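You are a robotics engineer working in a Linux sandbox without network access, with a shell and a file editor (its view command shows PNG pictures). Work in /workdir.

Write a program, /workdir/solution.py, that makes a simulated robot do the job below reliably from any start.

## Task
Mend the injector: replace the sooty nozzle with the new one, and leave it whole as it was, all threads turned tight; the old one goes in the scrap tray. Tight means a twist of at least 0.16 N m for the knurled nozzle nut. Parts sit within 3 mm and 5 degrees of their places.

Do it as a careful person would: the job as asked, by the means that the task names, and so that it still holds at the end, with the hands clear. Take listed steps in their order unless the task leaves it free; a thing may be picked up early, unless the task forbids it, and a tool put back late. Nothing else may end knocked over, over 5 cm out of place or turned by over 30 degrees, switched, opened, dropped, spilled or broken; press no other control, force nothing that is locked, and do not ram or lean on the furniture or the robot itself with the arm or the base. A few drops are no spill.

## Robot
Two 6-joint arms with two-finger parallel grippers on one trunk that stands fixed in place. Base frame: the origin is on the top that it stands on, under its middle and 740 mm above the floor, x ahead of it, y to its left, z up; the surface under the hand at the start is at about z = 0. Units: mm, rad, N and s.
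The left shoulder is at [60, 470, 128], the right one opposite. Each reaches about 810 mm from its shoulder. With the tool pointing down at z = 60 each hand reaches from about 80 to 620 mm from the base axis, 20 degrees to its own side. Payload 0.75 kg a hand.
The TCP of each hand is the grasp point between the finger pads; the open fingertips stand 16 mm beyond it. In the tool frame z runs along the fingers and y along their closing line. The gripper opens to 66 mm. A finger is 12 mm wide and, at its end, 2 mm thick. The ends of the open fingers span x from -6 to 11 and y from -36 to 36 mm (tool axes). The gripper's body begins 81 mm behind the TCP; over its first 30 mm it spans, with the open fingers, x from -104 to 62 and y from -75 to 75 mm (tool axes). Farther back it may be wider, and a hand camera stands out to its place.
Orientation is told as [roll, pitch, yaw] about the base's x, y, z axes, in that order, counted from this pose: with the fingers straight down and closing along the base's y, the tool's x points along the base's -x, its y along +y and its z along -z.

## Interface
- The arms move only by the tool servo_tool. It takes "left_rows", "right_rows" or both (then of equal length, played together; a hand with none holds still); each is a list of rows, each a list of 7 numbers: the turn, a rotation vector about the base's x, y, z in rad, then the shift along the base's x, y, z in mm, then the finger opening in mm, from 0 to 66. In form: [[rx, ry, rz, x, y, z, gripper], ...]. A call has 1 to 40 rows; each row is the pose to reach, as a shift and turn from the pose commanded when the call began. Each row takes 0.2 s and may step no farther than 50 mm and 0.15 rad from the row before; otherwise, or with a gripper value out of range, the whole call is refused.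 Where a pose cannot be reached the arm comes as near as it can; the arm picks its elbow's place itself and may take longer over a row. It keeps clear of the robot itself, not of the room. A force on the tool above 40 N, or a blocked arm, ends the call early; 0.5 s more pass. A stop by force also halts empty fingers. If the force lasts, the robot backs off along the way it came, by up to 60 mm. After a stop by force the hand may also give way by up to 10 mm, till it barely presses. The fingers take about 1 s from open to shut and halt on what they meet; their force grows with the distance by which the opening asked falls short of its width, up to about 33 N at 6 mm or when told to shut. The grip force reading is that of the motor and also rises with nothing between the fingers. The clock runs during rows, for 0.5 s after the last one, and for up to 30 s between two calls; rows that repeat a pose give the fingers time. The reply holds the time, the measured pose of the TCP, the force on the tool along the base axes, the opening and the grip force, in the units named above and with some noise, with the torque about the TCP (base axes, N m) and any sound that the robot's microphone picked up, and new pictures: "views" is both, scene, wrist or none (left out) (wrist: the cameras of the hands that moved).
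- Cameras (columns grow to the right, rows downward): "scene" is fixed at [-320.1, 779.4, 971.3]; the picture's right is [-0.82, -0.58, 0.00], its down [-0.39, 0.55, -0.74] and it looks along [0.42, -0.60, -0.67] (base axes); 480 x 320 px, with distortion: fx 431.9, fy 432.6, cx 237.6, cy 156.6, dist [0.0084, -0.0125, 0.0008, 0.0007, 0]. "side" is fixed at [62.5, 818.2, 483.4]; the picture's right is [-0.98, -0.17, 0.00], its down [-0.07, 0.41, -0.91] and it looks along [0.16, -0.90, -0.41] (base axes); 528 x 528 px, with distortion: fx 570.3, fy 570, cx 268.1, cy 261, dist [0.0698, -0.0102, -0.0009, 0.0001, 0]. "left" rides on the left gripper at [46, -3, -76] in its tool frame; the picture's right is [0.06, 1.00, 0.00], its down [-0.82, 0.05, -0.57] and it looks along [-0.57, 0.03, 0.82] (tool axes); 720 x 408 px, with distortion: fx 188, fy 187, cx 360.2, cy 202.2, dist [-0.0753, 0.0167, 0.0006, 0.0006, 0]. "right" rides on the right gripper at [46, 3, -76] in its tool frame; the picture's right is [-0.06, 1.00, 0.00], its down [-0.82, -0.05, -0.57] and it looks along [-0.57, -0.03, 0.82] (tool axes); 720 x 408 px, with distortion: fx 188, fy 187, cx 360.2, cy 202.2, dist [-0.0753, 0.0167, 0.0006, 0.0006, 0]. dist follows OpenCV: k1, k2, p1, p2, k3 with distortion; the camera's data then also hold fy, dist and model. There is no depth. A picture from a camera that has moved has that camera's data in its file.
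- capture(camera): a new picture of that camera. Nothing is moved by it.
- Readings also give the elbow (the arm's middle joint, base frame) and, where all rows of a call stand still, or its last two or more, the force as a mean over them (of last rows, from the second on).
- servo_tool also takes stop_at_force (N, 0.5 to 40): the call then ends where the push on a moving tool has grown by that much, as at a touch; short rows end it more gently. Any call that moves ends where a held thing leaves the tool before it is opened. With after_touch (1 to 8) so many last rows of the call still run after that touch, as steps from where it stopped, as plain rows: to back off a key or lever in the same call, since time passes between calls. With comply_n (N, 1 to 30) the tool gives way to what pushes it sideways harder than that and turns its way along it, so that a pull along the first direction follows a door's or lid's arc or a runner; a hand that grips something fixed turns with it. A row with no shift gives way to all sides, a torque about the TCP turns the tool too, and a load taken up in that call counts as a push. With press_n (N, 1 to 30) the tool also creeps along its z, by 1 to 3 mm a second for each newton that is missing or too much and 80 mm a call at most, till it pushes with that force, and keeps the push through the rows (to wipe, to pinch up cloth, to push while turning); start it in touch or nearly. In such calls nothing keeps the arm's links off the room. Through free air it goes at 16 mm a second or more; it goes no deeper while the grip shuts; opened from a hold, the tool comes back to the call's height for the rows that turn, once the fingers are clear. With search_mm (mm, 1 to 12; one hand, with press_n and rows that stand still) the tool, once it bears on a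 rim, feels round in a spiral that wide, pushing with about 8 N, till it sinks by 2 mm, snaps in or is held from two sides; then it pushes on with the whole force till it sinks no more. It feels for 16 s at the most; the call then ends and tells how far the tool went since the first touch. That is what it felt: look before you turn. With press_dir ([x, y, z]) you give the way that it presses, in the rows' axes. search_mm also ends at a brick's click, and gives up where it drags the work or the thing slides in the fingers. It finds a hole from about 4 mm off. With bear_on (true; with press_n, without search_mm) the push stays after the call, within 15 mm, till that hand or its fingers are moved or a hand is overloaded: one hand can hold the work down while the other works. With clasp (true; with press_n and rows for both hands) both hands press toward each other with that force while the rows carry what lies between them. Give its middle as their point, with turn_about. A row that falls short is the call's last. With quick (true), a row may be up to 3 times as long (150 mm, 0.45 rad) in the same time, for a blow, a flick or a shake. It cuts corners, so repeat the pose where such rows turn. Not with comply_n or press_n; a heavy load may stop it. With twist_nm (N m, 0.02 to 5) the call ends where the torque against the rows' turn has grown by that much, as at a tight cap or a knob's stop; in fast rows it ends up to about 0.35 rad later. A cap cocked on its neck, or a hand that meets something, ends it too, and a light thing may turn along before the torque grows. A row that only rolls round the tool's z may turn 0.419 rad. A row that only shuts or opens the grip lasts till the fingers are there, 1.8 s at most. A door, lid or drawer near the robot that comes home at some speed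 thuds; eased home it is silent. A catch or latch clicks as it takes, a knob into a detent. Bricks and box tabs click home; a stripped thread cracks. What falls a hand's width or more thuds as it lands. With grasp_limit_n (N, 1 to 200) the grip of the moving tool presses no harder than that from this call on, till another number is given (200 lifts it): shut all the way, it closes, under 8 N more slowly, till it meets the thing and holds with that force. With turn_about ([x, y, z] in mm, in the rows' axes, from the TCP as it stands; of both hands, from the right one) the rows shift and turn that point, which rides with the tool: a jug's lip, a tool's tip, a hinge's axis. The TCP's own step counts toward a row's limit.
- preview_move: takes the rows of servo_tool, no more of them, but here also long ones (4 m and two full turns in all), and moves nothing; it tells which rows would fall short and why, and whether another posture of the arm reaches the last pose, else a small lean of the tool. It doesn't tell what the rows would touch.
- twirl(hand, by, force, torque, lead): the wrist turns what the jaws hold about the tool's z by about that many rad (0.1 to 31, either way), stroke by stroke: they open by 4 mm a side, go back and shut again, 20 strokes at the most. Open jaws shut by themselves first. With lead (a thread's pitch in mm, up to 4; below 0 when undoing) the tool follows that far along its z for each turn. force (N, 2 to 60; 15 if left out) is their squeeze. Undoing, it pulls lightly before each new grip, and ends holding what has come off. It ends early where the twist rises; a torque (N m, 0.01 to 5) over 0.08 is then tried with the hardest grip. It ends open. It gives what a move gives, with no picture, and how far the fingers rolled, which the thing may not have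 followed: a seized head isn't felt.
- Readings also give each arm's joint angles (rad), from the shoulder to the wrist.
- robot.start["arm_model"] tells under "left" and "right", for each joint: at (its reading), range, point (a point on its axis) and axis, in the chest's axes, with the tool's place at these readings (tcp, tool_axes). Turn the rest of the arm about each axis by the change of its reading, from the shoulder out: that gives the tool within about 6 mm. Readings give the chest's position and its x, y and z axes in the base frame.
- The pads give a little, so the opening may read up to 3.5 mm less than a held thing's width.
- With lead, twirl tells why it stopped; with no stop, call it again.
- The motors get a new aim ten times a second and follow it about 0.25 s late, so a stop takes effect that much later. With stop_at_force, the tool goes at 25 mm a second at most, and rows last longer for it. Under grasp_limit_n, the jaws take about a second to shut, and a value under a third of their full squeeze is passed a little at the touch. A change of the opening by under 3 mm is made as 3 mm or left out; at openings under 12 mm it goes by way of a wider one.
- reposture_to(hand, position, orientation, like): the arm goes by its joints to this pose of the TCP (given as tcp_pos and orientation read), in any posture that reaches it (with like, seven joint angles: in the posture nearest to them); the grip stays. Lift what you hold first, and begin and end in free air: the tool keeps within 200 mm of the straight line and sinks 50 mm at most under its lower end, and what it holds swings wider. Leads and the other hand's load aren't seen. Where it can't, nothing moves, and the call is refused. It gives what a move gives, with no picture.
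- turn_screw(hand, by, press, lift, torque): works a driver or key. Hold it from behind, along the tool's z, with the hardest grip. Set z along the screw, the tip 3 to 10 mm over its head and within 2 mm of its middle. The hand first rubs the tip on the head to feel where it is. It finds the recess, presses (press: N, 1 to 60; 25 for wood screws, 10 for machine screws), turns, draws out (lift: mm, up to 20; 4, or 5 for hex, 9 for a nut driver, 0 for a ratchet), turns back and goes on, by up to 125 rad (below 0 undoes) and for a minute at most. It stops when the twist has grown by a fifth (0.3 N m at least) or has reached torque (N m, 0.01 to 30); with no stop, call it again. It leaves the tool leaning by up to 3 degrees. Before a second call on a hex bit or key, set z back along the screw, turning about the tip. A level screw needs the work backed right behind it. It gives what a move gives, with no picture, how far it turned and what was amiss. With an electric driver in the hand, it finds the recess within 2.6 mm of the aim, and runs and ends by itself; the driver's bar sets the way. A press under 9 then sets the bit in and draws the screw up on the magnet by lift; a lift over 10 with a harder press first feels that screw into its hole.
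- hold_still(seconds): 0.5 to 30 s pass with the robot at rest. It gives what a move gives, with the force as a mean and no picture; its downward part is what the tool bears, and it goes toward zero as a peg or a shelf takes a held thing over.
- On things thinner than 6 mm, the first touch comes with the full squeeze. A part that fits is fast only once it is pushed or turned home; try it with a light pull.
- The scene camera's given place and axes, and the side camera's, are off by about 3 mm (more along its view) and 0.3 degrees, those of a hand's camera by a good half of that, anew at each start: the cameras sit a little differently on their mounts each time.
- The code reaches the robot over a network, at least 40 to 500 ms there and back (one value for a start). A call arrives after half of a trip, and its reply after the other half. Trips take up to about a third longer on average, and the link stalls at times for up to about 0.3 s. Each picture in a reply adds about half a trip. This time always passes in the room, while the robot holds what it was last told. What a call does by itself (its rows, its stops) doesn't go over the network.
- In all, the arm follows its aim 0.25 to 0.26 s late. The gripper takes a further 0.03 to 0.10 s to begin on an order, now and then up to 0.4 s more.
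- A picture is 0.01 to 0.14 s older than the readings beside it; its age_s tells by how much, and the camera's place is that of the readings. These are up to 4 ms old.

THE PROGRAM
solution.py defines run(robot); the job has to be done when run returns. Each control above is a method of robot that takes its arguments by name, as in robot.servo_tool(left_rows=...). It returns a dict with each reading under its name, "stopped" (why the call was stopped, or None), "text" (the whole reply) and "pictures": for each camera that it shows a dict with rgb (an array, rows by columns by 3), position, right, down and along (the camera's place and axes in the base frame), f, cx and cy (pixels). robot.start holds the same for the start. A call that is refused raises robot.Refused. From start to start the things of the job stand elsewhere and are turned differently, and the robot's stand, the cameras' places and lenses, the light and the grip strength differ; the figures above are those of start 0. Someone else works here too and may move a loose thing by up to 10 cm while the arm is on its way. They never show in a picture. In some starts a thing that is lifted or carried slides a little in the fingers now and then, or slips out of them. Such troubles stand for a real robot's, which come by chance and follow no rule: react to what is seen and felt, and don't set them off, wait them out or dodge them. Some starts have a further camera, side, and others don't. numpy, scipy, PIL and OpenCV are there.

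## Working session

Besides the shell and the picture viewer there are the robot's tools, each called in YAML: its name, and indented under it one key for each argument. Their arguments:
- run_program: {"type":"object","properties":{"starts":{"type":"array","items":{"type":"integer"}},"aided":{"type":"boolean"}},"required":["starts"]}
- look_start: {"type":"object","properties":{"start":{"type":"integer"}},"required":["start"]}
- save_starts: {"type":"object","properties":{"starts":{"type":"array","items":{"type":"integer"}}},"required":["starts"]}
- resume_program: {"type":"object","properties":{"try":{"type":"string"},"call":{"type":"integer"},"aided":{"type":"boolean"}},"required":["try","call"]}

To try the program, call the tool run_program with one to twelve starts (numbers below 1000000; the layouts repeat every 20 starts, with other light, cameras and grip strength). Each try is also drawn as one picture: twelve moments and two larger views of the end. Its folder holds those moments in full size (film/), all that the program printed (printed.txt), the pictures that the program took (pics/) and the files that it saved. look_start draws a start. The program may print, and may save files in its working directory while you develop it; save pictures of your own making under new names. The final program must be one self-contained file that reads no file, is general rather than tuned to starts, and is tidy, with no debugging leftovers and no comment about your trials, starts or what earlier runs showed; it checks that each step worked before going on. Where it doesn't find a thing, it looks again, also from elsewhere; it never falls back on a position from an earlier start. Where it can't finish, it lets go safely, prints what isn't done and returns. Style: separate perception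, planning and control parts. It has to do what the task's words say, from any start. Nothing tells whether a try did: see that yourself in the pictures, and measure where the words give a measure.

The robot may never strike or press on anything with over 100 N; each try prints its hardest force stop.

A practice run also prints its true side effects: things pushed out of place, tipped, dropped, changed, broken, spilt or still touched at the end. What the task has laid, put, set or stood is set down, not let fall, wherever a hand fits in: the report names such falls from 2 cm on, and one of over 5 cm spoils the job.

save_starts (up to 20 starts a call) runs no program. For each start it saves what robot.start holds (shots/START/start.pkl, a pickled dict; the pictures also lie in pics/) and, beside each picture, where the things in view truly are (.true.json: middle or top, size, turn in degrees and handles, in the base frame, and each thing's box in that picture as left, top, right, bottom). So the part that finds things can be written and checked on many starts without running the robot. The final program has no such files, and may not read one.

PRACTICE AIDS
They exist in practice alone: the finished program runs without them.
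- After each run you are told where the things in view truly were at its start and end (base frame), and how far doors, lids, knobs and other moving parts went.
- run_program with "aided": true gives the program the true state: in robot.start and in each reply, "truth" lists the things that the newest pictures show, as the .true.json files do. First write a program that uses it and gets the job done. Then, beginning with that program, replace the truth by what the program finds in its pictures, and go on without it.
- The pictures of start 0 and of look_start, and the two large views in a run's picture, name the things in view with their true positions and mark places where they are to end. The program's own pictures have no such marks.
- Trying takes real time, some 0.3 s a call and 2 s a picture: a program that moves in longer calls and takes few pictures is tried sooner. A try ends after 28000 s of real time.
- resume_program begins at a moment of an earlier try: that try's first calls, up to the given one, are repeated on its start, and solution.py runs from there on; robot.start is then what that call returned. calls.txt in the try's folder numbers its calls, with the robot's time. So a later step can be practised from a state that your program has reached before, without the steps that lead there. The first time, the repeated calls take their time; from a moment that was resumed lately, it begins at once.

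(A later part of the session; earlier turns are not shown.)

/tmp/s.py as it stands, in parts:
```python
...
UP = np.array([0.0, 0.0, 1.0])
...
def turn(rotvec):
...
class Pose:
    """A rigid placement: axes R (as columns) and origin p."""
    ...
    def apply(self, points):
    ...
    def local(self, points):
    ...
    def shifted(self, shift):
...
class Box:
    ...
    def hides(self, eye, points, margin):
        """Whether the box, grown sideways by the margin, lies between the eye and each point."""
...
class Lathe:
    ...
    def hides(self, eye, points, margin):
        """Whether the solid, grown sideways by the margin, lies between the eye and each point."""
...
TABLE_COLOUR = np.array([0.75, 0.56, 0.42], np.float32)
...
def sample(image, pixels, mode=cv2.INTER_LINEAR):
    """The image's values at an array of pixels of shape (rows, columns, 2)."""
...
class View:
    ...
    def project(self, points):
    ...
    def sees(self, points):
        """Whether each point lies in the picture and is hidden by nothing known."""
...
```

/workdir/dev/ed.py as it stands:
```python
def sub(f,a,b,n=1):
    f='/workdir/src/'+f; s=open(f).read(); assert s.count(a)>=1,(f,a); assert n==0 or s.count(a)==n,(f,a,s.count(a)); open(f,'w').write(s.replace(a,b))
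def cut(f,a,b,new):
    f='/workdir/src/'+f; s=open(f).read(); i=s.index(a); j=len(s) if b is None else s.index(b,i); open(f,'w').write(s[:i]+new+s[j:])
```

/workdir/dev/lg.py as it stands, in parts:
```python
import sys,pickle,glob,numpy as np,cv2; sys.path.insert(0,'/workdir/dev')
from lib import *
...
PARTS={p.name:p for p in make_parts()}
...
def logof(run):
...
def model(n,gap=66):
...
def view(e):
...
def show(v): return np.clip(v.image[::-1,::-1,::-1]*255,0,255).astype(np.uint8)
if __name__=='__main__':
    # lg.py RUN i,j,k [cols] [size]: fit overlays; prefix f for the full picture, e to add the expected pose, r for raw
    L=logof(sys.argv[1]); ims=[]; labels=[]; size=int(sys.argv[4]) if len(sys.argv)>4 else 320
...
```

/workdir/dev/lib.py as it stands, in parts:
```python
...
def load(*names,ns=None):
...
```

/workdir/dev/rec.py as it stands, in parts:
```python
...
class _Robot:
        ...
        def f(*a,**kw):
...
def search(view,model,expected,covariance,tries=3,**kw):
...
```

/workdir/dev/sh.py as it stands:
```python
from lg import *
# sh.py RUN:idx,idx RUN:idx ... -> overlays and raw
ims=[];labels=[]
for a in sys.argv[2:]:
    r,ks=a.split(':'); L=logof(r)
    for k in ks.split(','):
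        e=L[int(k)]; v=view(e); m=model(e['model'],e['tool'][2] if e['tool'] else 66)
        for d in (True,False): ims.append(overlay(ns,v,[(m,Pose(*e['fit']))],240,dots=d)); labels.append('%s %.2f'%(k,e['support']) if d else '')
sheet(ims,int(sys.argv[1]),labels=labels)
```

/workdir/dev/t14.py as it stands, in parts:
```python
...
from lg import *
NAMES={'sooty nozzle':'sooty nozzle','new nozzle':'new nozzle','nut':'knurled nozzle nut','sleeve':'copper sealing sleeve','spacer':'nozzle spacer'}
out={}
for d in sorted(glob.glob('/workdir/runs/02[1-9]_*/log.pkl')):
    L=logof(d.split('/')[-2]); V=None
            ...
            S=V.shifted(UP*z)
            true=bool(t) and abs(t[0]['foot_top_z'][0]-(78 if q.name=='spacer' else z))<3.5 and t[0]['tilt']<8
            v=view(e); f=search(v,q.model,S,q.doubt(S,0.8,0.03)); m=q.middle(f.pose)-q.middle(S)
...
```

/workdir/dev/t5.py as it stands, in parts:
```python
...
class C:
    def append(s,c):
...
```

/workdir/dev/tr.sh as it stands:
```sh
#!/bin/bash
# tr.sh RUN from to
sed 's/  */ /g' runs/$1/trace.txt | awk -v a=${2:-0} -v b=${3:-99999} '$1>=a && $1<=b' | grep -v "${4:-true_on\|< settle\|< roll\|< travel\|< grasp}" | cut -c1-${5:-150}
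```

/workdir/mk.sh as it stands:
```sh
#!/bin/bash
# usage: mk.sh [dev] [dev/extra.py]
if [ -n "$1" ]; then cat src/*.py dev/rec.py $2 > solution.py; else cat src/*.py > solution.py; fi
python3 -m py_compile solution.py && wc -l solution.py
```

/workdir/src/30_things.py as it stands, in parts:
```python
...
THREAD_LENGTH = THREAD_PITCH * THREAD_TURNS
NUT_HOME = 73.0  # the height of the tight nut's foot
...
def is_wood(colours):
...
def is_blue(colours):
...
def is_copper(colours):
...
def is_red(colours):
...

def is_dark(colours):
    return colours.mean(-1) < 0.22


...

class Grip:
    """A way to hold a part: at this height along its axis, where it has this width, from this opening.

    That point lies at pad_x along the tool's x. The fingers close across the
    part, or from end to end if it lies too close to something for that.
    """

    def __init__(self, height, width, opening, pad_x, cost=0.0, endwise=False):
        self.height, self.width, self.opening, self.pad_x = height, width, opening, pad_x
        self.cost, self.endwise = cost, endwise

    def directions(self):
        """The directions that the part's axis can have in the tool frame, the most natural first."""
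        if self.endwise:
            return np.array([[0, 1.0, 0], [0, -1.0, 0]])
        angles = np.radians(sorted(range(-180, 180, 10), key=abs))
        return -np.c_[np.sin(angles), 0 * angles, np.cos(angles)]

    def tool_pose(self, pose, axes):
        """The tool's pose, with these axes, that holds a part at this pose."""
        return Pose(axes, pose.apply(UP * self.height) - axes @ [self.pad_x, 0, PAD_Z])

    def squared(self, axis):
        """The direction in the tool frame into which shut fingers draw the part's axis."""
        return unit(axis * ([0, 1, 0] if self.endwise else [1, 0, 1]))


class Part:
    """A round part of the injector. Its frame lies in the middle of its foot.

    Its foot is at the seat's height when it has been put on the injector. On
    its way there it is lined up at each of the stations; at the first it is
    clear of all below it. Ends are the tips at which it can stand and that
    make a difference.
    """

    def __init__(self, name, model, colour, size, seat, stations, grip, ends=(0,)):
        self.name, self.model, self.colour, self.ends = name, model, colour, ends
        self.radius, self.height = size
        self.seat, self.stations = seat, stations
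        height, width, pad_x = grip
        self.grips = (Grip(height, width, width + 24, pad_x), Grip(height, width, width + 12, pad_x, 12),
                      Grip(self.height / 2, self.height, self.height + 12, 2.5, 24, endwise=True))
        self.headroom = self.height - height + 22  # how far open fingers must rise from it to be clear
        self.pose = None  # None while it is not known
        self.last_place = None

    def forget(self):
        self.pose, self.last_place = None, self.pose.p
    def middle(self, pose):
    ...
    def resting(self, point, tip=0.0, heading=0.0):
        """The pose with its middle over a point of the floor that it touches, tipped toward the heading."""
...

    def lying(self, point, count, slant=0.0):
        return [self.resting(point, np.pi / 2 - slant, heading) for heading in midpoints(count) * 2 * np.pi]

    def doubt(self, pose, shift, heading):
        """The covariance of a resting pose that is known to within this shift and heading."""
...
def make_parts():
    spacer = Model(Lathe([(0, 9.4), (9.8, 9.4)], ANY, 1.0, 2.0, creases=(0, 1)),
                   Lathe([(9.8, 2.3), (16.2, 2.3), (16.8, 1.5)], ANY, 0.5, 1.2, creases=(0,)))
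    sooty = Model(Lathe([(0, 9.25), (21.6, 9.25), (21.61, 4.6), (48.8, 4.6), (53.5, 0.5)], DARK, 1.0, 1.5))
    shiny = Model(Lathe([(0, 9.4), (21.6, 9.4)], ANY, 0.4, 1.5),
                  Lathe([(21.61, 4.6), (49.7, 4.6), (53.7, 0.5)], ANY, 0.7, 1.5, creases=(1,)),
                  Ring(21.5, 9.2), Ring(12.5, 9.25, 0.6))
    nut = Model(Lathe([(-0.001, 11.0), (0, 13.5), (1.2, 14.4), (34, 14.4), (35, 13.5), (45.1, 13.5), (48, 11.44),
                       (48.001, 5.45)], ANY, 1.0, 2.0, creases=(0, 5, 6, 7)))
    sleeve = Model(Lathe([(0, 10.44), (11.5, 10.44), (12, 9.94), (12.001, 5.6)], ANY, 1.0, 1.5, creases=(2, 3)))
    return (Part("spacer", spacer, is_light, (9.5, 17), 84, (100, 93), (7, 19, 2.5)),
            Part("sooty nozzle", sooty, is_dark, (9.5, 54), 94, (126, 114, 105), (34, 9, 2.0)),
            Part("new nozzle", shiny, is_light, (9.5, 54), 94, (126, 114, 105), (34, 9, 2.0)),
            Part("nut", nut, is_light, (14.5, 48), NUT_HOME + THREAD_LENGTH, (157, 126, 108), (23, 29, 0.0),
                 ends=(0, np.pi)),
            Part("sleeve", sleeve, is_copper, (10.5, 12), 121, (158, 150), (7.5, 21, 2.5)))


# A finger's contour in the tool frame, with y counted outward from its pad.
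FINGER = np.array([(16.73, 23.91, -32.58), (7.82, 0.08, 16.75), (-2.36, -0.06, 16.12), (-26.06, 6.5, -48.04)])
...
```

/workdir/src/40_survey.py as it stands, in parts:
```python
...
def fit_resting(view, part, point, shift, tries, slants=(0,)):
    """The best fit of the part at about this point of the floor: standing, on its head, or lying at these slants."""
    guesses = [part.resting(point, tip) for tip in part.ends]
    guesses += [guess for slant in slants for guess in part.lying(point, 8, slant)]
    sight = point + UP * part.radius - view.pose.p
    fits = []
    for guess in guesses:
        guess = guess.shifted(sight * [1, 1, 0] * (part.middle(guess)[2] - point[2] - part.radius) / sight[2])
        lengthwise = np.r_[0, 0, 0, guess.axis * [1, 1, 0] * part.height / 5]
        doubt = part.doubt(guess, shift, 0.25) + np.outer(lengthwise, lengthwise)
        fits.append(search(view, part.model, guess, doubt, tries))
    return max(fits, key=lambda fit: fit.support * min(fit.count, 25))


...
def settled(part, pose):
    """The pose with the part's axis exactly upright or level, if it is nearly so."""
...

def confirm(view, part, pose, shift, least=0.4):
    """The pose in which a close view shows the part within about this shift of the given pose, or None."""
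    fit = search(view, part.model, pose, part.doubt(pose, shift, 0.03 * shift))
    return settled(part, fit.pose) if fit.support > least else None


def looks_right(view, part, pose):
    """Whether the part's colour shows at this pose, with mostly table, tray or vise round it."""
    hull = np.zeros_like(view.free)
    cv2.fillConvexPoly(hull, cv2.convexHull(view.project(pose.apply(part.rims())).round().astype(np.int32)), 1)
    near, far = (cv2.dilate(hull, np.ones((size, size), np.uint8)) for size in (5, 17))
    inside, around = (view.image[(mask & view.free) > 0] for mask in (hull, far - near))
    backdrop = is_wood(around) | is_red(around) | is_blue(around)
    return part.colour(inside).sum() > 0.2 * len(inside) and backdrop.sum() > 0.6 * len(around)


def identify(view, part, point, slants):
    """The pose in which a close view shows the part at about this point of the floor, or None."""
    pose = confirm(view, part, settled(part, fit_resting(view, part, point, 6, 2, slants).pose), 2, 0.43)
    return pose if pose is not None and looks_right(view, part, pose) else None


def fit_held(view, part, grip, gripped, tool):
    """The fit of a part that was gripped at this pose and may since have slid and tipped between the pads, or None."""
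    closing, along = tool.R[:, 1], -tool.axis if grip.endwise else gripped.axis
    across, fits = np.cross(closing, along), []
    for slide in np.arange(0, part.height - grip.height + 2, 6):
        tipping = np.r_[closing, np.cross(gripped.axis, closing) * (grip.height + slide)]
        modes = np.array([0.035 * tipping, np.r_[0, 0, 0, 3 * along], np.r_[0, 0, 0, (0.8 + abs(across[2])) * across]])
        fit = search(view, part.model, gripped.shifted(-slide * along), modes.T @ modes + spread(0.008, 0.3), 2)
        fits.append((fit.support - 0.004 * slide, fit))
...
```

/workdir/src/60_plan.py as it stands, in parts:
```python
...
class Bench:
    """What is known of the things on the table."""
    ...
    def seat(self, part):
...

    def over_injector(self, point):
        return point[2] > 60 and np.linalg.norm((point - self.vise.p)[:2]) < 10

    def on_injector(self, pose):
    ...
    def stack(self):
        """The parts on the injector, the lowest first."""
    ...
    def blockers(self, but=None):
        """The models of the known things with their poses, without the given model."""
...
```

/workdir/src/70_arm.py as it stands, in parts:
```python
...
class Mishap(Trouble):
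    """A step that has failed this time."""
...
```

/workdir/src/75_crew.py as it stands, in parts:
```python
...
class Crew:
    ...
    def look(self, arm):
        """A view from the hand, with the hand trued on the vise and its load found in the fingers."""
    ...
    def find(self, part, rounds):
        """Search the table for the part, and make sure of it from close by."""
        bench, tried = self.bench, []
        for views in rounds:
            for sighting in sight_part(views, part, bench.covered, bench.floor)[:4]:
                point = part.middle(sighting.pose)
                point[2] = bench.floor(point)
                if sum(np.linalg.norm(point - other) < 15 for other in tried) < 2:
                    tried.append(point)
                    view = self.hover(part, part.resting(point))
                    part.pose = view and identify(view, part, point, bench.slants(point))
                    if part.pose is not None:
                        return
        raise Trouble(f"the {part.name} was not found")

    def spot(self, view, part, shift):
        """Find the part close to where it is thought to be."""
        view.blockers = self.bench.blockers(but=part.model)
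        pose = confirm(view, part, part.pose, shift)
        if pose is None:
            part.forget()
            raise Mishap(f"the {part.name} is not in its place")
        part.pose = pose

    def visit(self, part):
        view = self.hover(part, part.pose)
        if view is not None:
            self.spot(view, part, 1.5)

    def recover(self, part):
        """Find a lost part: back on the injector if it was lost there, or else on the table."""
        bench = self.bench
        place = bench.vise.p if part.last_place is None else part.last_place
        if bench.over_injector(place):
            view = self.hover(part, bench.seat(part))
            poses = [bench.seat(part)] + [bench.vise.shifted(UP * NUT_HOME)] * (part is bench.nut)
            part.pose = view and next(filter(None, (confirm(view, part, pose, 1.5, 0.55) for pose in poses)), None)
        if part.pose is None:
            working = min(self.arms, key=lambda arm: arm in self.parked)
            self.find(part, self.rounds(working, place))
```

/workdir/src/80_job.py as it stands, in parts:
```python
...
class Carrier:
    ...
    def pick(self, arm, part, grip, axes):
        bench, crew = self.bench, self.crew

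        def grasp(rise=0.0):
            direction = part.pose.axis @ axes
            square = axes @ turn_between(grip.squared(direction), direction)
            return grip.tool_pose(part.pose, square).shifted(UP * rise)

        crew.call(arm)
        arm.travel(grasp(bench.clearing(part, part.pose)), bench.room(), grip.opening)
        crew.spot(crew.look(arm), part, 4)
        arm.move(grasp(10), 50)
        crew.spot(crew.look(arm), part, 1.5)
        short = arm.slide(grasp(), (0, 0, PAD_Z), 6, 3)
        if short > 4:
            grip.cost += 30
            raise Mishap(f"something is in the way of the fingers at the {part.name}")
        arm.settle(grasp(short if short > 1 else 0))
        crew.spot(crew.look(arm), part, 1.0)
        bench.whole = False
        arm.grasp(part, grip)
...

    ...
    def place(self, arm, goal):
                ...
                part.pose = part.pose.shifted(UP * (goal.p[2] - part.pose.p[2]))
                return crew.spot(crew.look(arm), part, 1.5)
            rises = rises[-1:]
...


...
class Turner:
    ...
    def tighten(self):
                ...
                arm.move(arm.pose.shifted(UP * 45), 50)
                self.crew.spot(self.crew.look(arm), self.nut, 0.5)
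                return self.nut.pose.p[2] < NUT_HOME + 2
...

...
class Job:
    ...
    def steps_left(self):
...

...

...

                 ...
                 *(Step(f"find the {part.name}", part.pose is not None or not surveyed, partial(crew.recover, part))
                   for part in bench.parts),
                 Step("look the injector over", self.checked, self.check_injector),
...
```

```bash
cd /workdir; cp -r src dev/bak/src_028; python3 - <<'E'
import sys; sys.path.insert(0,'/workdir/dev')
from ed import *
cut('30_things.py','def is_dark(colours):','class Grip:','''def is_soot(colours):
    return (colours.mean(-1) < 0.32) & ~is_red(colours) & ~is_copper(colours)


def is_steel(colours):
    return (colours.mean(-1) > 0.38) & ~is_red(colours) & ~is_copper(colours)


''')
sub('30_things.py','''    clear of all below it. Ends are the tips at which it can stand and that
    make a difference.
    """

    def __init__(self, name, model, colour, size, seat, stations, grip, ends=(0,)):
        self.name, self.model, self.colour, self.ends = name, model, colour, ends
        self.radius, self.height = size
        self.seat, self.stations = seat, stations
''','''    clear of all below it. Once it is seated, the clear share of its outline
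    must show. It is reversible if it can stand on either end.
    """

    def __init__(self, name, model, colour, clear_share, size, seat, stations, grip, reversible=False):
        self.name, self.model, self.colour, self.clear_share = name, model, colour, clear_share
        self.radius, self.height = size
        self.seat, self.stations, self.reversible = seat, stations, reversible
''')
sub('30_things.py','''    def lying(self, point''','''    def ways_round(self, pose):
        """The pose, and the same one end for end if the part could be mistaken for that."""
        return [pose] + [pose @ Pose(turn([np.pi, 0, 0]), UP * self.height)] * self.reversible

    def lying(self, point''')
cut('30_things.py','    return (Part("spacer"','# A finger','''    return (Part("spacer", spacer, is_steel, 0.56, (9.5, 17), 84, (100, 93), (7, 19, 2.5)),
            Part("sooty nozzle", sooty, is_soot, 0.5, (9.5, 54), 94, (126, 114, 105), (34, 9, 2.0)),
            Part("new nozzle", shiny, is_steel, 0.4, (9.5, 54), 94, (126, 114, 105), (34, 9, 2.0)),
            Part("nut", nut, is_steel, 0.49, (14.5, 48), NUT_HOME + THREAD_LENGTH, (157, 126, 108), (23, 29, 0.0),
                 reversible=True),
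            Part("sleeve", sleeve, is_copper, 0.5, (10.5, 12), 121, (158, 150), (7.5, 21, 2.5)))


''')
sub('40_survey.py','guesses = [part.resting(point, tip) for tip in part.ends]','guesses = part.ways_round(part.resting(point))')
cut('40_survey.py','def confirm(view','def identify(','''def confirm(view, part, pose, shift, least=0.4):
    """The pose in which a close view shows the part within about this shift of the given pose, or None."""
    fits = [search(view, part.model, way, part.doubt(way, shift, 0.03 * shift)) for way in part.ways_round(pose)]
    fit = max(fits, key=lambda fit: fit.support + 0.02 * (fit is fits[0]))
    return settled(part, fit.pose) if fit.support > least else None


def confirm_seated(view, part, seats):
    """The pose in which a close view shows the part on the injector at one of these seats, or None."""
    fit = max((search(view, part.model, seat, part.doubt(seat, 0.8, 0.03)) for seat in seats), key=lambda f: f.merit)
    centred = np.linalg.norm((part.middle(fit.pose) - seats[0].p)[:2]) < 2.1
    return settled(part, fit.pose) if centred and fit.support > part.clear_share else None


def looks_right(view, part, pose):
    """Whether most of the part shows at this pose, in its own colour, with mostly table, tray or vise round it."""
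    eye, rims = view.pose.p, view.project(pose.apply(part.rims()))
    pixels = np.stack(np.meshgrid(*np.linspace(rims.min(0) - 8, rims.max(0) + 8, 60).T), -1)
    colours = sample(view.image, pixels).reshape(-1, 3)
    rays = view.rays(pixels) * (np.linalg.norm(part.middle(pose) - eye) - part.radius)
    inside, near = (part.model.hides(pose.local(eye), pose.local(eye + 3 * rays), margin) for margin in (-0.5, 2))
    seen = view.sees(eye + rays)
    own, around = colours[seen & inside], colours[seen & ~near]
    if len(own) <= 0.6 * inside.sum() or len(around) == 0:
        return False
    shade = np.clip(np.median(around[:, 0]) / TABLE_COLOUR[0], 0.45, 1.1)
    return part.colour(own / shade).mean() > 0.25 and np.mean(is_wood(around) | is_red(around) | is_blue(around)) > 0.6


''')
sub('60_plan.py','''    def over_injector(self''','''    def seats(self, part):
        """The poses at which the part may sit on the injector: the nut anywhere along its thread."""
        drops = (0, THREAD_LENGTH / 2, THREAD_LENGTH) if part is self.nut else (0,)
        return [self.seat(part).shifted(UP * -drop) for drop in drops]

    def over_injector(self''')
cut('75_crew.py','    def spot(self','    def visit(','''    def spot(self, view, part, shift=1.5):
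        """Find the part close to where it is thought to be."""
        bench, expected = self.bench, part.pose
        view.blockers = bench.blockers(but=part.model)
        if bench.on_injector(expected):
            pose = confirm_seated(view, part, bench.seats(part))
        else:
            pose = confirm(view, part, expected, shift)
        if pose is None:
            part.forget()
            raise Mishap(f"the {part.name} is not in its place")
        part.pose = pose
        if pose.axis @ expected.axis < 0:
            raise Mishap(f"the {part.name} is the other way round")

''')
sub('75_crew.py','self.spot(view, part, 1.5)','self.spot(view, part)')
sub('75_crew.py','''            poses = [bench.seat(part)] + [bench.vise.shifted(UP * NUT_HOME)] * (part is bench.nut)
            part.pose = view and next(filter(None, (confirm(view, part, pose, 1.5, 0.55) for pose in poses)), None)
''','''            part.pose = view and confirm_seated(view, part, bench.seats(part))
''')
sub('80_job.py','''        crew.spot(crew.look(arm), part, 1.5)
        short''','''        crew.spot(crew.look(arm), part)
        short''')
sub('80_job.py','return crew.spot(crew.look(arm), part, 1.5)','return crew.spot(crew.look(arm), part)')
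sub('80_job.py','self.crew.spot(self.crew.look(arm), self.nut, 0.5)','self.crew.spot(self.crew.look(arm), self.nut)')
sub('80_job.py','''                   for part in bench.parts),''','''                   for part in sorted(bench.parts, key=lambda part: -part.radius)),''')
E
cd dev; cat > t15.py <<'E'
from lg import *
NAMES={'sooty nozzle':'sooty nozzle','new nozzle':'new nozzle','nut':'knurled nozzle nut','sleeve':'copper sealing sleeve','spacer':'nozzle spacer'}
B=Bench([(60,470,128),(60,-470,128)]); res={}; zs=[]
for d in sorted(glob.glob('/workdir/runs/02[1-9]_*/log.pkl')):
    r=d.split('/')[-2]; L=logof(r); V=None
    for i,e in enumerate(L):
        if e['model']=='vise' and e['who']=='true_on': V=Pose(*e['expected'])
        if e['truth'] is None or e['who'] not in('spot','identify','recover'): continue
        q=PARTS[e['model']]; t=[x for x in e['truth'] if x['name']==NAMES[e['model']]]; P=Pose(*e['fit'])
        if e['expected'][1][2]>60:
            if q.name=='nut' and V is not None and t:
                S=[V.shifted(UP*z) for z in (79,76,73)]; p=confirm_seated(view(e),q,S)
                zs.append((t[0]['foot_top_z'][0],p.p[2] if p else -1))
        elif e['support']>0.43 and (e['who']=='identify' or i%3==0):
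            true=bool(t) and np.linalg.norm(q.middle(P)-t[0]['centre'])<25
            ok=looks_right(view(e),q,P); res.setdefault((q.name,true,bool(ok)),[]).append((r[2:].replace('_start',':'),i))
for k,v in sorted(res.items()): print(k,len(v),v if k[1]!=k[2] else '')
zs=np.array(zs)
for z in np.unique(zs[:,0]): s=zs[zs[:,0]==z,1]; print(z,len(s),s.min().round(1),s.mean().round(1),s.max().round(1))
E
python3 t15.py
```

```text
('new nozzle', np.False_, False) 26 
('new nozzle', False, True) 11 [('3:60', 1499), ('3:60', 1506), ('8:64', 2179), ('8:64', 3032), ('8:64', 3309), ('8:67', 2891), ('8:67', 4404), ('8:67', 4686), ('8:67', 4970), ('8:67', 5252), ('8:67', 5259)]
('new nozzle', np.True_, False) 1 [('7:122', 291)]
('new nozzle', np.True_, True) 63 
('nut', np.False_, False) 1 
('nut', np.False_, True) 1 [('3:63', 572)]
('nut', np.True_, True) 38 
('sleeve', np.False_, False) 3 
('sleeve', np.False_, True) 2 [('3:63', 267), ('7:123', 366)]
('sleeve', np.True_, True) 30 
('sooty nozzle', np.False_, False) 6 
('sooty nozzle', np.True_, True) 22 
73.0 21 72.8 74.5 77.9
79.0 89 78.3 79.1 79.8
116.0 2 -1.0 -1.0 -1.0
```

```bash
cd /workdir; python3 - <<'E'
import sys; sys.path.insert(0,'/workdir/dev')
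from ed import *
cut('60_plan.py','    def seats(self','    def over_injector(self','''    def seats(self, part):
        """The poses at which the part may sit on the injector. That of the nut depends on how far it is turned."""
        heights = [part.seat]
        if part is self.nut:
            heights = [part.seat, NUT_HOME] if part.pose is None else [np.clip(part.pose.p[2], NUT_HOME, part.seat)]
        return [self.vise.shifted(UP * height) for height in heights]

''')
E
cd dev; python3 sh.py 6 027_start122:291,305 027_start123:366 023_start63:267,572 023_start60:1499
```

```text
(no output)
```

View /workdir/v/a.png

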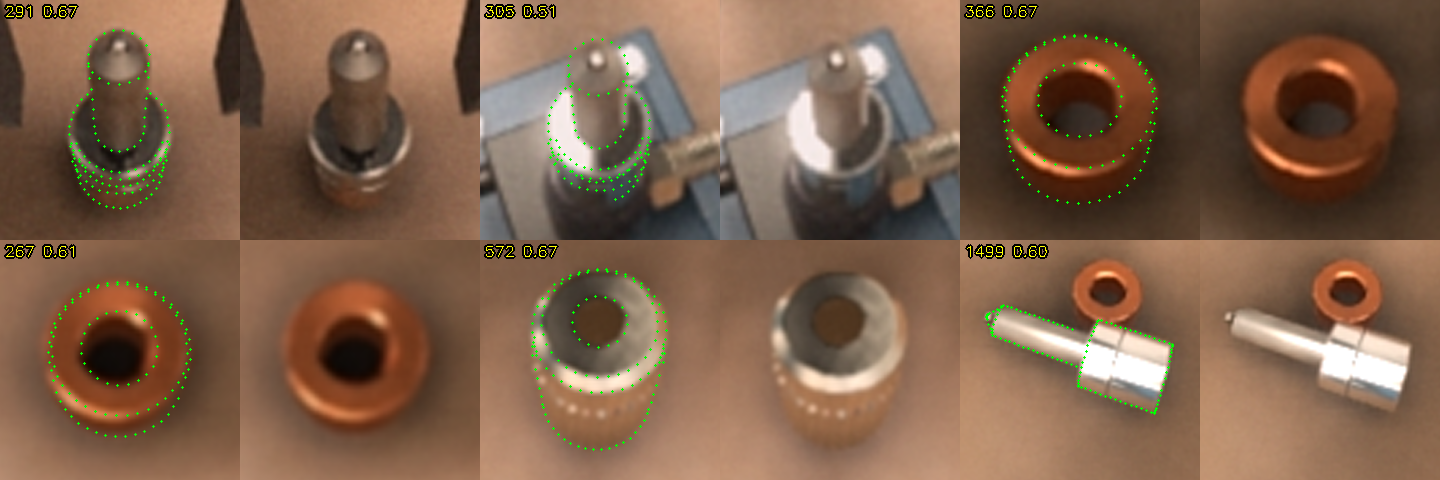

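```bash
cd /workdir; sed -i 's/part.colour(own \/ shade).mean() > 0.25/part.colour(own \/ shade).mean() > 0.17/' src/40_survey.py; cd dev; sed -i "s/if q.name=='nut' and V is not None and t:/if 0:/; s/^zs=np.array(zs)/zs=np.zeros((0,2))/" t15.py; python3 t15.py; cd ..; cat src/*.py > /tmp/s.py; python3 dev/undef.py /tmp/s.py; ./mk.sh dev
```

```text
('new nozzle', np.False_, False) 26 
('new nozzle', False, True) 11 [('3:60', 1499), ('3:60', 1506), ('8:64', 2179), ('8:64', 3032), ('8:64', 3309), ('8:67', 2891), ('8:67', 4404), ('8:67', 4686), ('8:67', 4970), ('8:67', 5252), ('8:67', 5259)]
('new nozzle', np.True_, True) 64 
('nut', np.False_, False) 1 
('nut', np.False_, True) 1 [('3:63', 572)]
('nut', np.True_, True) 38 
('sleeve', np.False_, False) 3 
('sleeve', np.False_, True) 2 [('3:63', 267), ('7:123', 366)]
('sleeve', np.True_, True) 30 
('sooty nozzle', np.False_, False) 6 
('sooty nozzle', np.True_, True) 22 
undefined {}
unused ['run']
long []
2295 solution.py
```

run_program:
  starts: [200,201,202,203,204,205,206,207,208,209]
  aided: true

```text
start 200: the program ran to its end; ended at 671 s after 405 calls; force stops 0; side effects: none; picture: runs/029_start200/film.png
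truly, at the start (base frame, mm): new nozzle middle [330.0, -35.0, 27.0], turned -24.0 degrees; copper sealing sleeve middle [275.0, 50.0, 127.0], turned -90.0 degrees; knurled nozzle nut middle [275.0, 50.0, 97.0], turned -90.0 degrees; sooty nozzle middle [275.0, 50.0, 121.0], turned -90.0 degrees; scrap top [203.0, 234.0, 4.0], turned -89.0 degrees; scrap tray middle [203.0, 234.0, 13.0], turned -89.0 degrees
truly, at the end (base frame, mm): new nozzle middle [275.0, 50.0, 121.0], turned 140.0 degrees; copper sealing sleeve middle [274.0, 50.0, 127.0], turned 173.0 degrees; knurled nozzle nut middle [275.0, 50.0, 97.0], turned 3.0 degrees; sooty nozzle middle [203.0, 232.0, 31.0], turned -49.0 degrees; scrap top [203.0, 233.0, 4.0], turned -89.0 degrees; scrap tray middle [203.0, 233.0, 13.0], turned -89.0 degrees; drive gear middle [370.0, 614.0, 29.0], turned -90.0 degrees; shaft rack middle [370.0, 650.0, 13.0], turned -90.0 degrees
The injector is mended, and the sooty nozzle is in the scrap tray.
time 671 calls 405 pics 80 cpu 44

start 201: the program ran to its end; ended at 608 s after 432 calls; force stops 0; side effects: none; picture: runs/029_start201/film.png
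truly, at the start (base frame, mm): new nozzle middle [194.0, 6.0, 27.0], turned -108.0 degrees; copper sealing sleeve middle [275.0, 50.0, 127.0], turned -90.0 degrees; knurled nozzle nut middle [275.0, 50.0, 97.0], turned -90.0 degrees; sooty nozzle middle [275.0, 50.0, 121.0], turned -90.0 degrees; scrap top [250.0, 230.0, 4.0], turned -76.0 degrees; scrap tray middle [250.0, 230.0, 13.0], turned -76.0 degrees; leaflet middle [552.0, -55.0, 133.0], turned -81.0 degrees
truly, at the end (base frame, mm): new nozzle middle [275.0, 50.0, 121.0], turned 156.0 degrees; copper sealing sleeve middle [275.0, 50.0, 127.0], turned -100.0 degrees; knurled nozzle nut middle [275.0, 50.0, 97.0], turned 122.0 degrees; sooty nozzle middle [251.0, 232.0, 31.0], turned -36.0 degrees; scrap top [250.0, 229.0, 4.0], turned -76.0 degrees; scrap tray middle [250.0, 229.0, 13.0], turned -76.0 degrees; drive gear middle [370.0, 614.0, 29.0], turned -90.0 degrees; vane rack middle [290.0, 650.0, 6.0], turned -90.0 degrees; shaft rack middle [370.0, 650.0, 13.0], turned -90.0 degrees; pump rotor middle [370.0, 686.0, 26.0], turned -90.0 degrees
The injector is mended, and the sooty nozzle is in the scrap tray.
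time 608 calls 432 pics 74 cpu 40

start 202: the program ran to its end; ended at 711 s after 454 calls; force stops 0; side effects: none; picture: runs/029_start202/film.png
truly, at the start (base frame, mm): new nozzle middle [318.0, -87.0, 27.0], turned 16.0 degrees; copper sealing sleeve middle [175.0, -50.0, 127.0], turned -90.0 degrees; knurled nozzle nut middle [175.0, -50.0, 97.0], turned -90.0 degrees; sooty nozzle middle [175.0, -50.0, 121.0], turned -90.0 degrees; scrap top [202.0, 125.0, 4.0], turned -51.0 degrees; scrap tray middle [202.0, 125.0, 13.0], turned -51.0 degrees; leaflet middle [484.0, -45.0, 133.0], turned -94.0 degrees
truly, at the end (base frame, mm): new nozzle middle [175.0, -50.0, 121.0], turned -60.0 degrees; copper sealing sleeve middle [175.0, -50.0, 127.0], turned -99.0 degrees; knurled nozzle nut middle [175.0, -50.0, 97.0], turned -1.0 degrees; sooty nozzle middle [207.0, 123.0, 31.0], turned -134.0 degrees; scrap top [202.0, 125.0, 4.0], turned -51.0 degrees; drive gear middle [270.0, 514.0, 29.0], turned -90.0 degrees; pump vane middle [190.0, 493.0, 16.0], turned -90.0 degrees; shaft rack middle [270.0, 550.0, 13.0], turned -90.0 degrees; pump rotor middle [270.0, 586.0, 26.0], turned -90.0 degrees; pump vane middle [190.0, 531.0, 16.0], turned -90.0 degrees; vane rack middle [190.0, 550.0, 6.0], turned -90.0 degrees; scrap tray middle [202.0, 125.0, 13.0], turned -51.0 degrees
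The injector is mended, and the sooty nozzle is in the scrap tray.
time 711 calls 454 pics 78 cpu 43

start 203: the program ran to its end; ended at 359 s after 195 calls; force stops 0; side effects: none; picture: runs/029_start203/film.png
truly, at the start (base frame, mm): new nozzle middle [132.0, -80.0, 27.0], turned 127.0 degrees; copper sealing sleeve middle [225.0, -50.0, 127.0], turned -90.0 degrees; knurled nozzle nut middle [225.0, -50.0, 97.0], turned -90.0 degrees; sooty nozzle middle [225.0, -50.0, 121.0], turned -90.0 degrees; scrap top [164.0, 110.0, 4.0], turned -110.0 degrees; leaflet middle [467.0, -71.0, 133.0], turned -70.0 degrees; scrap tray middle [164.0, 110.0, 13.0], turned -110.0 degrees
truly, at the end (base frame, mm): nozzle spacer middle [225.0, -50.0, 90.0], turned -90.0 degrees; new nozzle middle [132.0, -80.0, 27.0], turned 127.0 degrees; copper sealing sleeve middle [218.0, -175.0, 6.0], turned -110.0 degrees; knurled nozzle nut middle [326.0, -162.0, 24.0], turned 124.0 degrees; sooty nozzle middle [164.0, 111.0, 31.0], turned -39.0 degrees; scrap top [164.0, 110.0, 4.0], turned -110.0 degrees; scrap tray middle [164.0, 110.0, 13.0], turned -110.0 degrees
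Stopped, as no hand can carry the new nozzle. Not done: put the new nozzle on; put the nut on; turn the nut tight; put the sleeve on.
time 358 calls 195 pics 46 cpu 44

start 204: the program ran to its end; ended at 577 s after 423 calls; force stops 0; side effects: none; picture: runs/029_start204/film.png
truly, at the start (base frame, mm): new nozzle middle [138.0, -192.0, 27.0], turned -163.0 degrees; copper sealing sleeve middle [225.0, -50.0, 127.0], turned -90.0 degrees; knurled nozzle nut middle [225.0, -50.0, 97.0], turned -90.0 degrees; sooty nozzle middle [225.0, -50.0, 121.0], turned -90.0 degrees; scrap top [137.0, 132.0, 4.0], turned -125.0 degrees; drive gear middle [320.0, 514.0, 29.0], turned -90.0 degrees; leaflet middle [433.0, -92.0, 133.0], turned -80.0 degrees; pump rotor middle [320.0, 586.0, 26.0], turned -90.0 degrees; pump vane middle [240.0, 493.0, 16.0], turned -90.0 degrees; pump vane middle [240.0, 531.0, 16.0], turned -90.0 degrees; shaft rack middle [320.0, 550.0, 13.0], turned -90.0 degrees; vane rack middle [240.0, 550.0, 6.0], turned -90.0 degrees; brass thumb nut middle [170.0, 520.0, 8.0], turned -90.0 degrees; feed pump block middle [250.0, 750.0, 41.0], turned -90.0 degrees; leaflet middle [528.0, 750.0, 133.0], turned -90.0 degrees
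truly, at the end (base frame, mm): nozzle spacer middle [225.0, -50.0, 90.0], turned -90.0 degrees; new nozzle middle [225.0, -50.0, 121.0], turned -176.0 degrees; copper sealing sleeve middle [225.0, -50.0, 127.0], turned 125.0 degrees; knurled nozzle nut middle [225.0, -50.0, 97.0], turned 4.0 degrees; sooty nozzle middle [136.0, 127.0, 31.0], turned -70.0 degrees; scrap top [137.0, 132.0, 4.0], turned -125.0 degrees; drive gear middle [320.0, 514.0, 29.0], turned -90.0 degrees; pump vane middle [240.0, 493.0, 16.0], turned -90.0 degrees; pump vane middle [240.0, 531.0, 16.0], turned -90.0 degrees; brass thumb nut middle [170.0, 520.0, 8.0], turned -90.0 degrees; vane rack middle [240.0, 550.0, 6.0], turned -90.0 degrees; shaft rack middle [320.0, 550.0, 13.0], turned -90.0 degrees; pump rotor middle [320.0, 586.0, 26.0], turned -90.0 degrees; scrap tray middle [137.0, 132.0, 13.0], turned -125.0 degrees; leaflet middle [433.0, -92.0, 133.0], turned -80.0 degrees
While trying to put the sleeve on: the sleeve is not in its place.
The injector is mended, and the sooty nozzle is in the scrap tray.
time 577 calls 423 pics 87 cpu 46

start 205: the program ran to its end; ended at 638 s after 418 calls; force stops 0; side effects: none; picture: runs/029_start205/film.png
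truly, at the start (base frame, mm): new nozzle middle [127.0, -104.0, 27.0], turned 177.0 degrees; copper sealing sleeve middle [225.0, -100.0, 127.0], turned -90.0 degrees; knurled nozzle nut middle [225.0, -100.0, 97.0], turned -90.0 degrees; sooty nozzle middle [225.0, -100.0, 121.0], turned -90.0 degrees; scrap top [157.0, 115.0, 4.0], turned -74.0 degrees; drive gear middle [320.0, 464.0, 29.0], turned -90.0 degrees; pump rotor middle [320.0, 536.0, 26.0], turned -90.0 degrees; shaft rack middle [320.0, 500.0, 13.0], turned -90.0 degrees; pump vane middle [240.0, 481.0, 16.0], turned -90.0 degrees; vane rack middle [240.0, 500.0, 6.0], turned -90.0 degrees; leaflet middle [529.0, 700.0, 133.0], turned -90.0 degrees; leaflet middle [515.0, -82.0, 133.0], turned -79.0 degrees; feed pump block middle [250.0, 700.0, 41.0], turned -90.0 degrees
truly, at the end (base frame, mm): new nozzle middle [225.0, -101.0, 121.0], turned -135.0 degrees; copper sealing sleeve middle [225.0, -101.0, 127.0], turned -93.0 degrees; knurled nozzle nut middle [225.0, -100.0, 97.0], turned 27.0 degrees; sooty nozzle middle [159.0, 115.0, 31.0], turned -111.0 degrees; scrap top [157.0, 115.0, 4.0], turned -74.0 degrees; drive gear middle [320.0, 464.0, 29.0], turned -90.0 degrees; pump vane middle [240.0, 443.0, 16.0], turned -90.0 degrees; pump vane middle [240.0, 481.0, 16.0], turned -90.0 degrees; pump rotor middle [320.0, 536.0, 26.0], turned -90.0 degrees; shaft rack middle [320.0, 500.0, 13.0], turned -90.0 degrees; vane rack middle [240.0, 500.0, 6.0], turned -90.0 degrees; feed pump block middle [250.0, 700.0, 41.0], turned -90.0 degrees; scrap tray middle [157.0, 115.0, 13.0], turned -74.0 degrees
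The injector is mended, and the sooty nozzle is in the scrap tray.
time 638 calls 418 pics 80 cpu 44

start 206: the program ran to its end; ended at 684 s after 456 calls; force stops 0; side effects: none; picture: runs/029_start206/film.png
truly, at the start (base frame, mm): new nozzle middle [342.0, -104.0, 27.0], turned -79.0 degrees; copper sealing sleeve middle [225.0, 0.0, 127.0], turned -90.0 degrees; knurled nozzle nut middle [225.0, 0.0, 97.0], turned -90.0 degrees; sooty nozzle middle [225.0, 0.0, 121.0], turned -90.0 degrees; scrap top [110.0, 202.0, 4.0], turned -110.0 degrees; leaflet middle [552.0, -84.0, 133.0], turned -75.0 degrees; scrap tray middle [110.0, 202.0, 13.0], turned -110.0 degrees
truly, at the end (base frame, mm): new nozzle middle [225.0, 0.0, 121.0], turned -59.0 degrees; copper sealing sleeve middle [224.0, 1.0, 127.0], turned 11.0 degrees; knurled nozzle nut middle [225.0, 0.0, 97.0], turned 101.0 degrees; sooty nozzle middle [109.0, 196.0, 31.0], turned -58.0 degrees; scrap top [111.0, 200.0, 4.0], turned -110.0 degrees; drive gear middle [320.0, 564.0, 29.0], turned -90.0 degrees; shaft rack middle [320.0, 600.0, 13.0], turned -90.0 degrees; scrap tray middle [111.0, 200.0, 13.0], turned -110.0 degrees
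The injector is mended, and the sooty nozzle is in the scrap tray.
time 684 calls 456 pics 79 cpu 43

start 207: the program ran to its end; ended at 734 s after 432 calls; force stops 0; side effects: none; picture: runs/029_start207/film.png
truly, at the start (base frame, mm): new nozzle middle [171.0, -62.0, 27.0], turned 21.0 degrees; copper sealing sleeve middle [275.0, -100.0, 127.0], turned -90.0 degrees; knurled nozzle nut middle [275.0, -100.0, 97.0], turned -90.0 degrees; sooty nozzle middle [275.0, -100.0, 121.0], turned -90.0 degrees; scrap top [276.0, 109.0, 4.0], turned -103.0 degrees; drive gear middle [370.0, 464.0, 29.0], turned -90.0 degrees; pump rotor middle [370.0, 536.0, 26.0], turned -90.0 degrees; pump vane middle [290.0, 481.0, 16.0], turned -90.0 degrees; pump vane middle [290.0, 443.0, 16.0], turned -90.0 degrees; shaft rack middle [370.0, 500.0, 13.0], turned -90.0 degrees; vane rack middle [290.0, 500.0, 6.0], turned -90.0 degrees; brass thumb nut middle [220.0, 470.0, 8.0], turned -90.0 degrees; leaflet middle [562.0, -72.0, 133.0], turned -92.0 degrees; feed pump block middle [300.0, 700.0, 41.0], turned -90.0 degrees; leaflet middle [578.0, 700.0, 133.0], turned -90.0 degrees
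truly, at the end (base frame, mm): new nozzle middle [275.0, -100.0, 121.0], turned 2.0 degrees; copper sealing sleeve middle [275.0, -101.0, 127.0], turned -87.0 degrees; knurled nozzle nut middle [275.0, -100.0, 97.0], turned 8.0 degrees; sooty nozzle middle [275.0, 110.0, 31.0], turned -109.0 degrees; scrap top [276.0, 109.0, 4.0], turned -103.0 degrees; pump vane middle [290.0, 443.0, 16.0], turned -90.0 degrees; drive gear middle [370.0, 464.0, 29.0], turned -90.0 degrees; pump vane middle [290.0, 481.0, 16.0], turned -90.0 degrees; brass thumb nut middle [220.0, 470.0, 8.0], turned -90.0 degrees; vane rack middle [290.0, 500.0, 6.0], turned -90.0 degrees; pump rotor middle [370.0, 536.0, 26.0], turned -90.0 degrees; shaft rack middle [370.0, 500.0, 13.0], turned -90.0 degrees; scrap tray middle [276.0, 109.0, 13.0], turned -103.0 degrees; feed pump block middle [300.0, 700.0, 41.0], turned -90.0 degrees
The injector is mended, and the sooty nozzle is in the scrap tray.
time 733 calls 432 pics 74 cpu 41

start 208: the program ran to its end; ended at 609 s after 425 calls; force stops 1, the hardest at 46 N; side effects: none; picture: runs/029_start208/film.png
truly, at the start (base frame, mm): new nozzle middle [105.0, -75.0, 27.0], turned -167.0 degrees; copper sealing sleeve middle [175.0, 50.0, 127.0], turned -90.0 degrees; knurled nozzle nut middle [175.0, 50.0, 97.0], turned -90.0 degrees; sooty nozzle middle [175.0, 50.0, 121.0], turned -90.0 degrees; scrap top [41.0, 152.0, 4.0], turned -104.0 degrees; leaflet middle [434.0, 13.0, 133.0], turned -103.0 degrees; drive gear middle [270.0, 614.0, 29.0], turned -90.0 degrees; scrap tray middle [41.0, 152.0, 13.0], turned -104.0 degrees; pump vane middle [190.0, 593.0, 16.0], turned -90.0 degrees
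truly, at the end (base frame, mm): new nozzle middle [175.0, 50.0, 121.0], turned 167.0 degrees; copper sealing sleeve middle [174.0, 50.0, 127.0], turned -89.0 degrees; knurled nozzle nut middle [175.0, 50.0, 97.0], turned 5.0 degrees; sooty nozzle middle [42.0, 152.0, 31.0], turned -30.0 degrees; scrap top [41.0, 152.0, 4.0], turned -104.0 degrees; drive gear middle [270.0, 614.0, 29.0], turned -90.0 degrees; pump vane middle [190.0, 593.0, 16.0], turned -90.0 degrees; pump vane middle [190.0, 631.0, 16.0], turned -90.0 degrees; shaft rack middle [270.0, 650.0, 13.0], turned -90.0 degrees; brass thumb nut middle [120.0, 620.0, 8.0], turned -90.0 degrees; pump rotor middle [270.0, 686.0, 26.0], turned -90.0 degrees; vane rack middle [190.0, 650.0, 6.0], turned -90.0 degrees
While trying to find the injector and the scrap tray: the left hand met something.
The injector is mended, and the sooty nozzle is in the scrap tray.
time 609 calls 425 pics 86 cpu 57

start 209: the program ran to its end; ended at 718 s after 437 calls; force stops 0; side effects: none; picture: runs/029_start209/film.png
truly, at the start (base frame, mm): new nozzle middle [366.0, 3.0, 27.0], turned 44.0 degrees; copper sealing sleeve middle [275.0, 0.0, 127.0], turned -90.0 degrees; knurled nozzle nut middle [275.0, 0.0, 97.0], turned -90.0 degrees; sooty nozzle middle [275.0, 0.0, 121.0], turned -90.0 degrees; scrap top [298.0, 221.0, 4.0], turned -62.0 degrees; scrap tray middle [298.0, 221.0, 13.0], turned -62.0 degrees; leaflet middle [506.0, -38.0, 133.0], turned -91.0 degrees
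truly, at the end (base frame, mm): new nozzle middle [275.0, 0.0, 121.0], turned 152.0 degrees; copper sealing sleeve middle [275.0, 1.0, 127.0], turned -52.0 degrees; knurled nozzle nut middle [275.0, 0.0, 97.0], turned -42.0 degrees; sooty nozzle middle [297.0, 222.0, 31.0], turned -28.0 degrees; scrap top [298.0, 221.0, 4.0], turned -62.0 degrees; pump vane middle [290.0, 543.0, 16.0], turned -90.0 degrees; brass thumb nut middle [220.0, 570.0, 8.0], turned -90.0 degrees; drive gear middle [370.0, 564.0, 29.0], turned -90.0 degrees; scrap tray middle [298.0, 221.0, 13.0], turned -62.0 degrees; vane rack middle [290.0, 600.0, 6.0], turned -90.0 degrees; shaft rack middle [370.0, 600.0, 13.0], turned -90.0 degrees; pump rotor middle [370.0, 636.0, 26.0], turned -90.0 degrees
The injector is mended, and the sooty nozzle is in the scrap tray.
time 718 calls 437 pics 74 cpu 43
```

```bash
cd /workdir; dev/tr.sh 029_start208 0 70 "zzzz" 200 | head -40; echo; dev/tr.sh 029_start203 0 70 | head -20; dev/tr.sh 029_start203 330 400; python3 - <<'E'
import numpy as np,cv2
ims=[]
for r in ('029_start203','029_start208'):
    c=np.load(f'runs/{r}/chart.npz'); im=np.zeros(c['bare'].shape+(3,),np.uint8); im[c['bare']]=(90,140,190); im[c['covered']]=(255,255,255)
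    ims.append(cv2.resize(im[::-1,::-1],None,fx=2.5,fy=2.5,interpolation=0))
cv2.imwrite('v/a.png',np.hstack(ims))
E
```

```text
 0 c0 > survey
 0 c0 > find_vise
 4 c1 < travel 1 calls None p [ 247.2 -400.6 325.6] q6 -0.36 miss [ 2.8 0.6 -5.6] [-0.5 1.1 0.1] F [7.5, 2.7, 6.4] gap 65.9
 8 c2 < travel 1 calls None p [163.8 38.4 204.1] q6 1.33 miss [1.1 1.5 1.2] [0. 0.5 0.2] F [-2.8, 11.8, -4.9] gap 65.9
 8 c3 < find_vise 3 calls None (array([179. , 50.4, 0. ]), 'yaw 2.4', 'off', array([ 4. , 0.4, -0. ]))
 8 c3 #13 room_view whole sup 0.87 n 275 d [ 2.7 -11.7 1.3] [-0.2 -0.2 -1.2] 
 8 c3 > overview left 
 10 c4 < travel 1 calls None p [169.6 49.9 204.5] q6 1.33 miss [-0.6 0.6 0.8] [-0.1 0.4 -0.4] F [2.6, -16.8, 4.9] gap 65.9
 10 c5 #15 true_on whole sup 0.80 n 260 d [-11.7 2.6 0. ] [0.3 1.7 0.1] 
 12 c6 < travel 1 calls None p [108.5 51.7 215.4] q6 1.33 miss [-1.2 -1.2 -0.3] [-0.3 -0. -0.4] F [0.6, -4.7, -3.6] gap 65.9
 12 c7 #17 true_on whole sup 0.88 n 276 d [-0.8 4.2 -0.4] [ 0.5 0.1 -0.2] 
 15 c8 < travel 1 calls None p [229.8 51.1 214.8] q6 1.32 miss [ 0.9 -0.6 0.2] [ 0. -0.1 0.4] F [1.9, -12.9, 2.7] gap 65.9
 15 c9 #19 true_on whole sup 0.70 n 116 d [ 0.3 -0.8 0.2] [-0. 0.2 0. ] 
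 17 c10 < travel 1 calls None p [282. 50.8 240.9] q6 1.35 miss [-1.3 -0.4 -1.5] [ 0.1 -0.4 -0. ] F [-4.6, 14.0, -4.6] gap 65.9
 17 c11 #21 true_on whole sup 0.00 n 0 d [0. 0. 0.] [0. 0. 0.] 
 17 c13 #22 room_view whole sup 0.79 n 280 d [ 2.7 -2.6 -8. ] [ 0.1 -0.3 -1. ] 
 17 c13 > find_tray 
 17 c13 #23 fit_tray hull sup 0.80 n 56 d [ 3.1 -2.7 -0. ] [-0. -0. -2.9] 
 17 c13 #24 fit_tray hull sup 0.74 n 56 d [-2.6 0.3 -0. ] [ 0. 0. -2.2] 
 17 c13 #25 fit_tray hull sup 0.76 n 56 d [ 3.1 -3. 0. ] [-0. -0. -3.] 
 17 c13 #26 fit_tray hull sup 0.78 n 102 d [ 2.2 4.4 -0.6] [ 0.2 0.1 -3.3] 
 17 c13 < find_tray 0 calls None [ 38.2 148. 0. ]
 17 c13 > find new nozzle 
 17 c13 > hover new nozzle [383.4 199.5 0. ]
 46 c15 < travel 2 calls None p [376. 200.8 82.2] q6 -2.08 miss [ 0.8 -0.1 1.4] [-0. -0.1 0.1] F [1.2, -0.8, 5.7] gap 65.9
 46 c16 #262 true_on whole sup 0.00 n 0 d [0. 0. 0.] [0. 0. 0.] 
 46 c16 #272 identify new nozzle sup 0.46 n 129 d [ 0.5 1.7 -0.4] [0. 0. 2.4] foot [441.6 174. 9.4] err [306.6 255.9 -17.6] tilt 90.0/0
 46 c16 > hover new nozzle [ 63.2 116.6 4. ]
 62 c20 < travel 4 calls None p [ 64.8 118.8 91.1] q6 2.42 miss [-0.3 -0.6 -1.1] [-0.1 -0.1 -0. ] F [-0.9, -1.4, 4.6] gap 65.9
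 62 c21 #274 true_on whole sup 0.83 n 109 d [ 0.5 2.6 -0.7] [-0. 0.2 0.3] 
 62 c21 #300 identify new nozzle sup 0.46 n 65 d [0.1 0.1 0.1] [ 0. -0. -0.1] foot [ 84.6 139. 13.8] err [-30.2 187.3 -13.2] tilt 90.0/0
 62 c21 > hover new nozzle [322.9 -72.8 0. ]
 69 c22 STOP stopped in row 20 (left hand): the force on the tool passed its limit at 46 N (the readings are from after the stop); the commanded pose is now the measured one
 69 c22 !! travel Mishap('the left hand met something')
 69 c22 > recover new nozzle
 69 c22 > find new nozzle 
 69 c22 > overview left 

 0 c0 > survey
 0 c0 > find_vise
 9 c3 < find_vise 3 calls None (array([243.5, -49. , 0. ]), 'yaw 3.3', 'off', array([18.5, 1. , -0. ]))
 9 c3 #11 room_view whole sup 0.85 n 277 d [-11.3 1.7 -4.9] [ 0.2 -0.3 -2.2] 
 9 c3 > overview right 
 20 c13 #20 room_view whole sup 0.74 n 299 d [-19.3 -7.1 3.2] [ 0.1 -0. -2. ] 
 20 c13 > find_tray 
 20 c13 #21 fit_tray hull sup 0.72 n 77 d [-3.4 -1.4 -0. ] [0. 0. 2.1] 
 20 c13 #22 fit_tray hull sup 0.86 n 56 d [-4.3 -4.4 0.5] [0. 0. 3.1] 
 20 c13 #23 fit_tray hull sup 0.56 n 77 d [-2.3 1.7 -0.1] [0. 0. 2.] 
 20 c13 #24 fit_tray hull sup 0.92 n 51 d [-11.1 -0.4 -0.3] [-0. 0. 1.6] 
 20 c13 < find_tray 0 calls None [154.1 105.7 0. ]
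 20 c13 > find new nozzle 
 20 c13 > hover new nozzle [118.4 137.2 0. ]
 41 c14 > overview left 
 59 c24 #267 identify new nozzle sup 0.39 n 93 d [-0.3 -0.1 1.1] [ 0.7 -0.5 0. ] foot [151.5 169.6 39.6] err [-11.6 229.8 -2.1] tilt 123.0/0
 59 c24 > hover new nozzle [ 496.1 -285.5 0. ]
 333 c187 < slide 5 calls 3.63 p [174.3 107.4 47.7] q6 0.81 miss [-0.5 -0.7 -3.6] [-0.2 0.2 0.1] F [-5.2, -22.2, -0.5] gap 8.2
 333 c188 #347 true_hold sooty nozzle sup 0.99 n 39 d [-0.3 0.5 1.1] [0.4 0.3 0. ] foot [174.4 107.7 4.6] err [-8.2 -4.3 0.6] tilt 0.2/0
 333 c188 > release right
 339 c192 #349 spot sooty nozzle sup 0.98 n 68 d [-0.5 0.4 0.1] [ 0.1 0. -0. ] foot [173.8 108. 4.1] err [-8.7 -4. 0.1] tilt 0.1/0
 339 c192 > check_injector
 339 c192 > hover spacer [243.5 -49. 84. ]
 342 c194 > carry new nozzle None
 342 c194 !! carry Trouble('no hand can carry the new nozzle')
 342 c194 > withdraw
```

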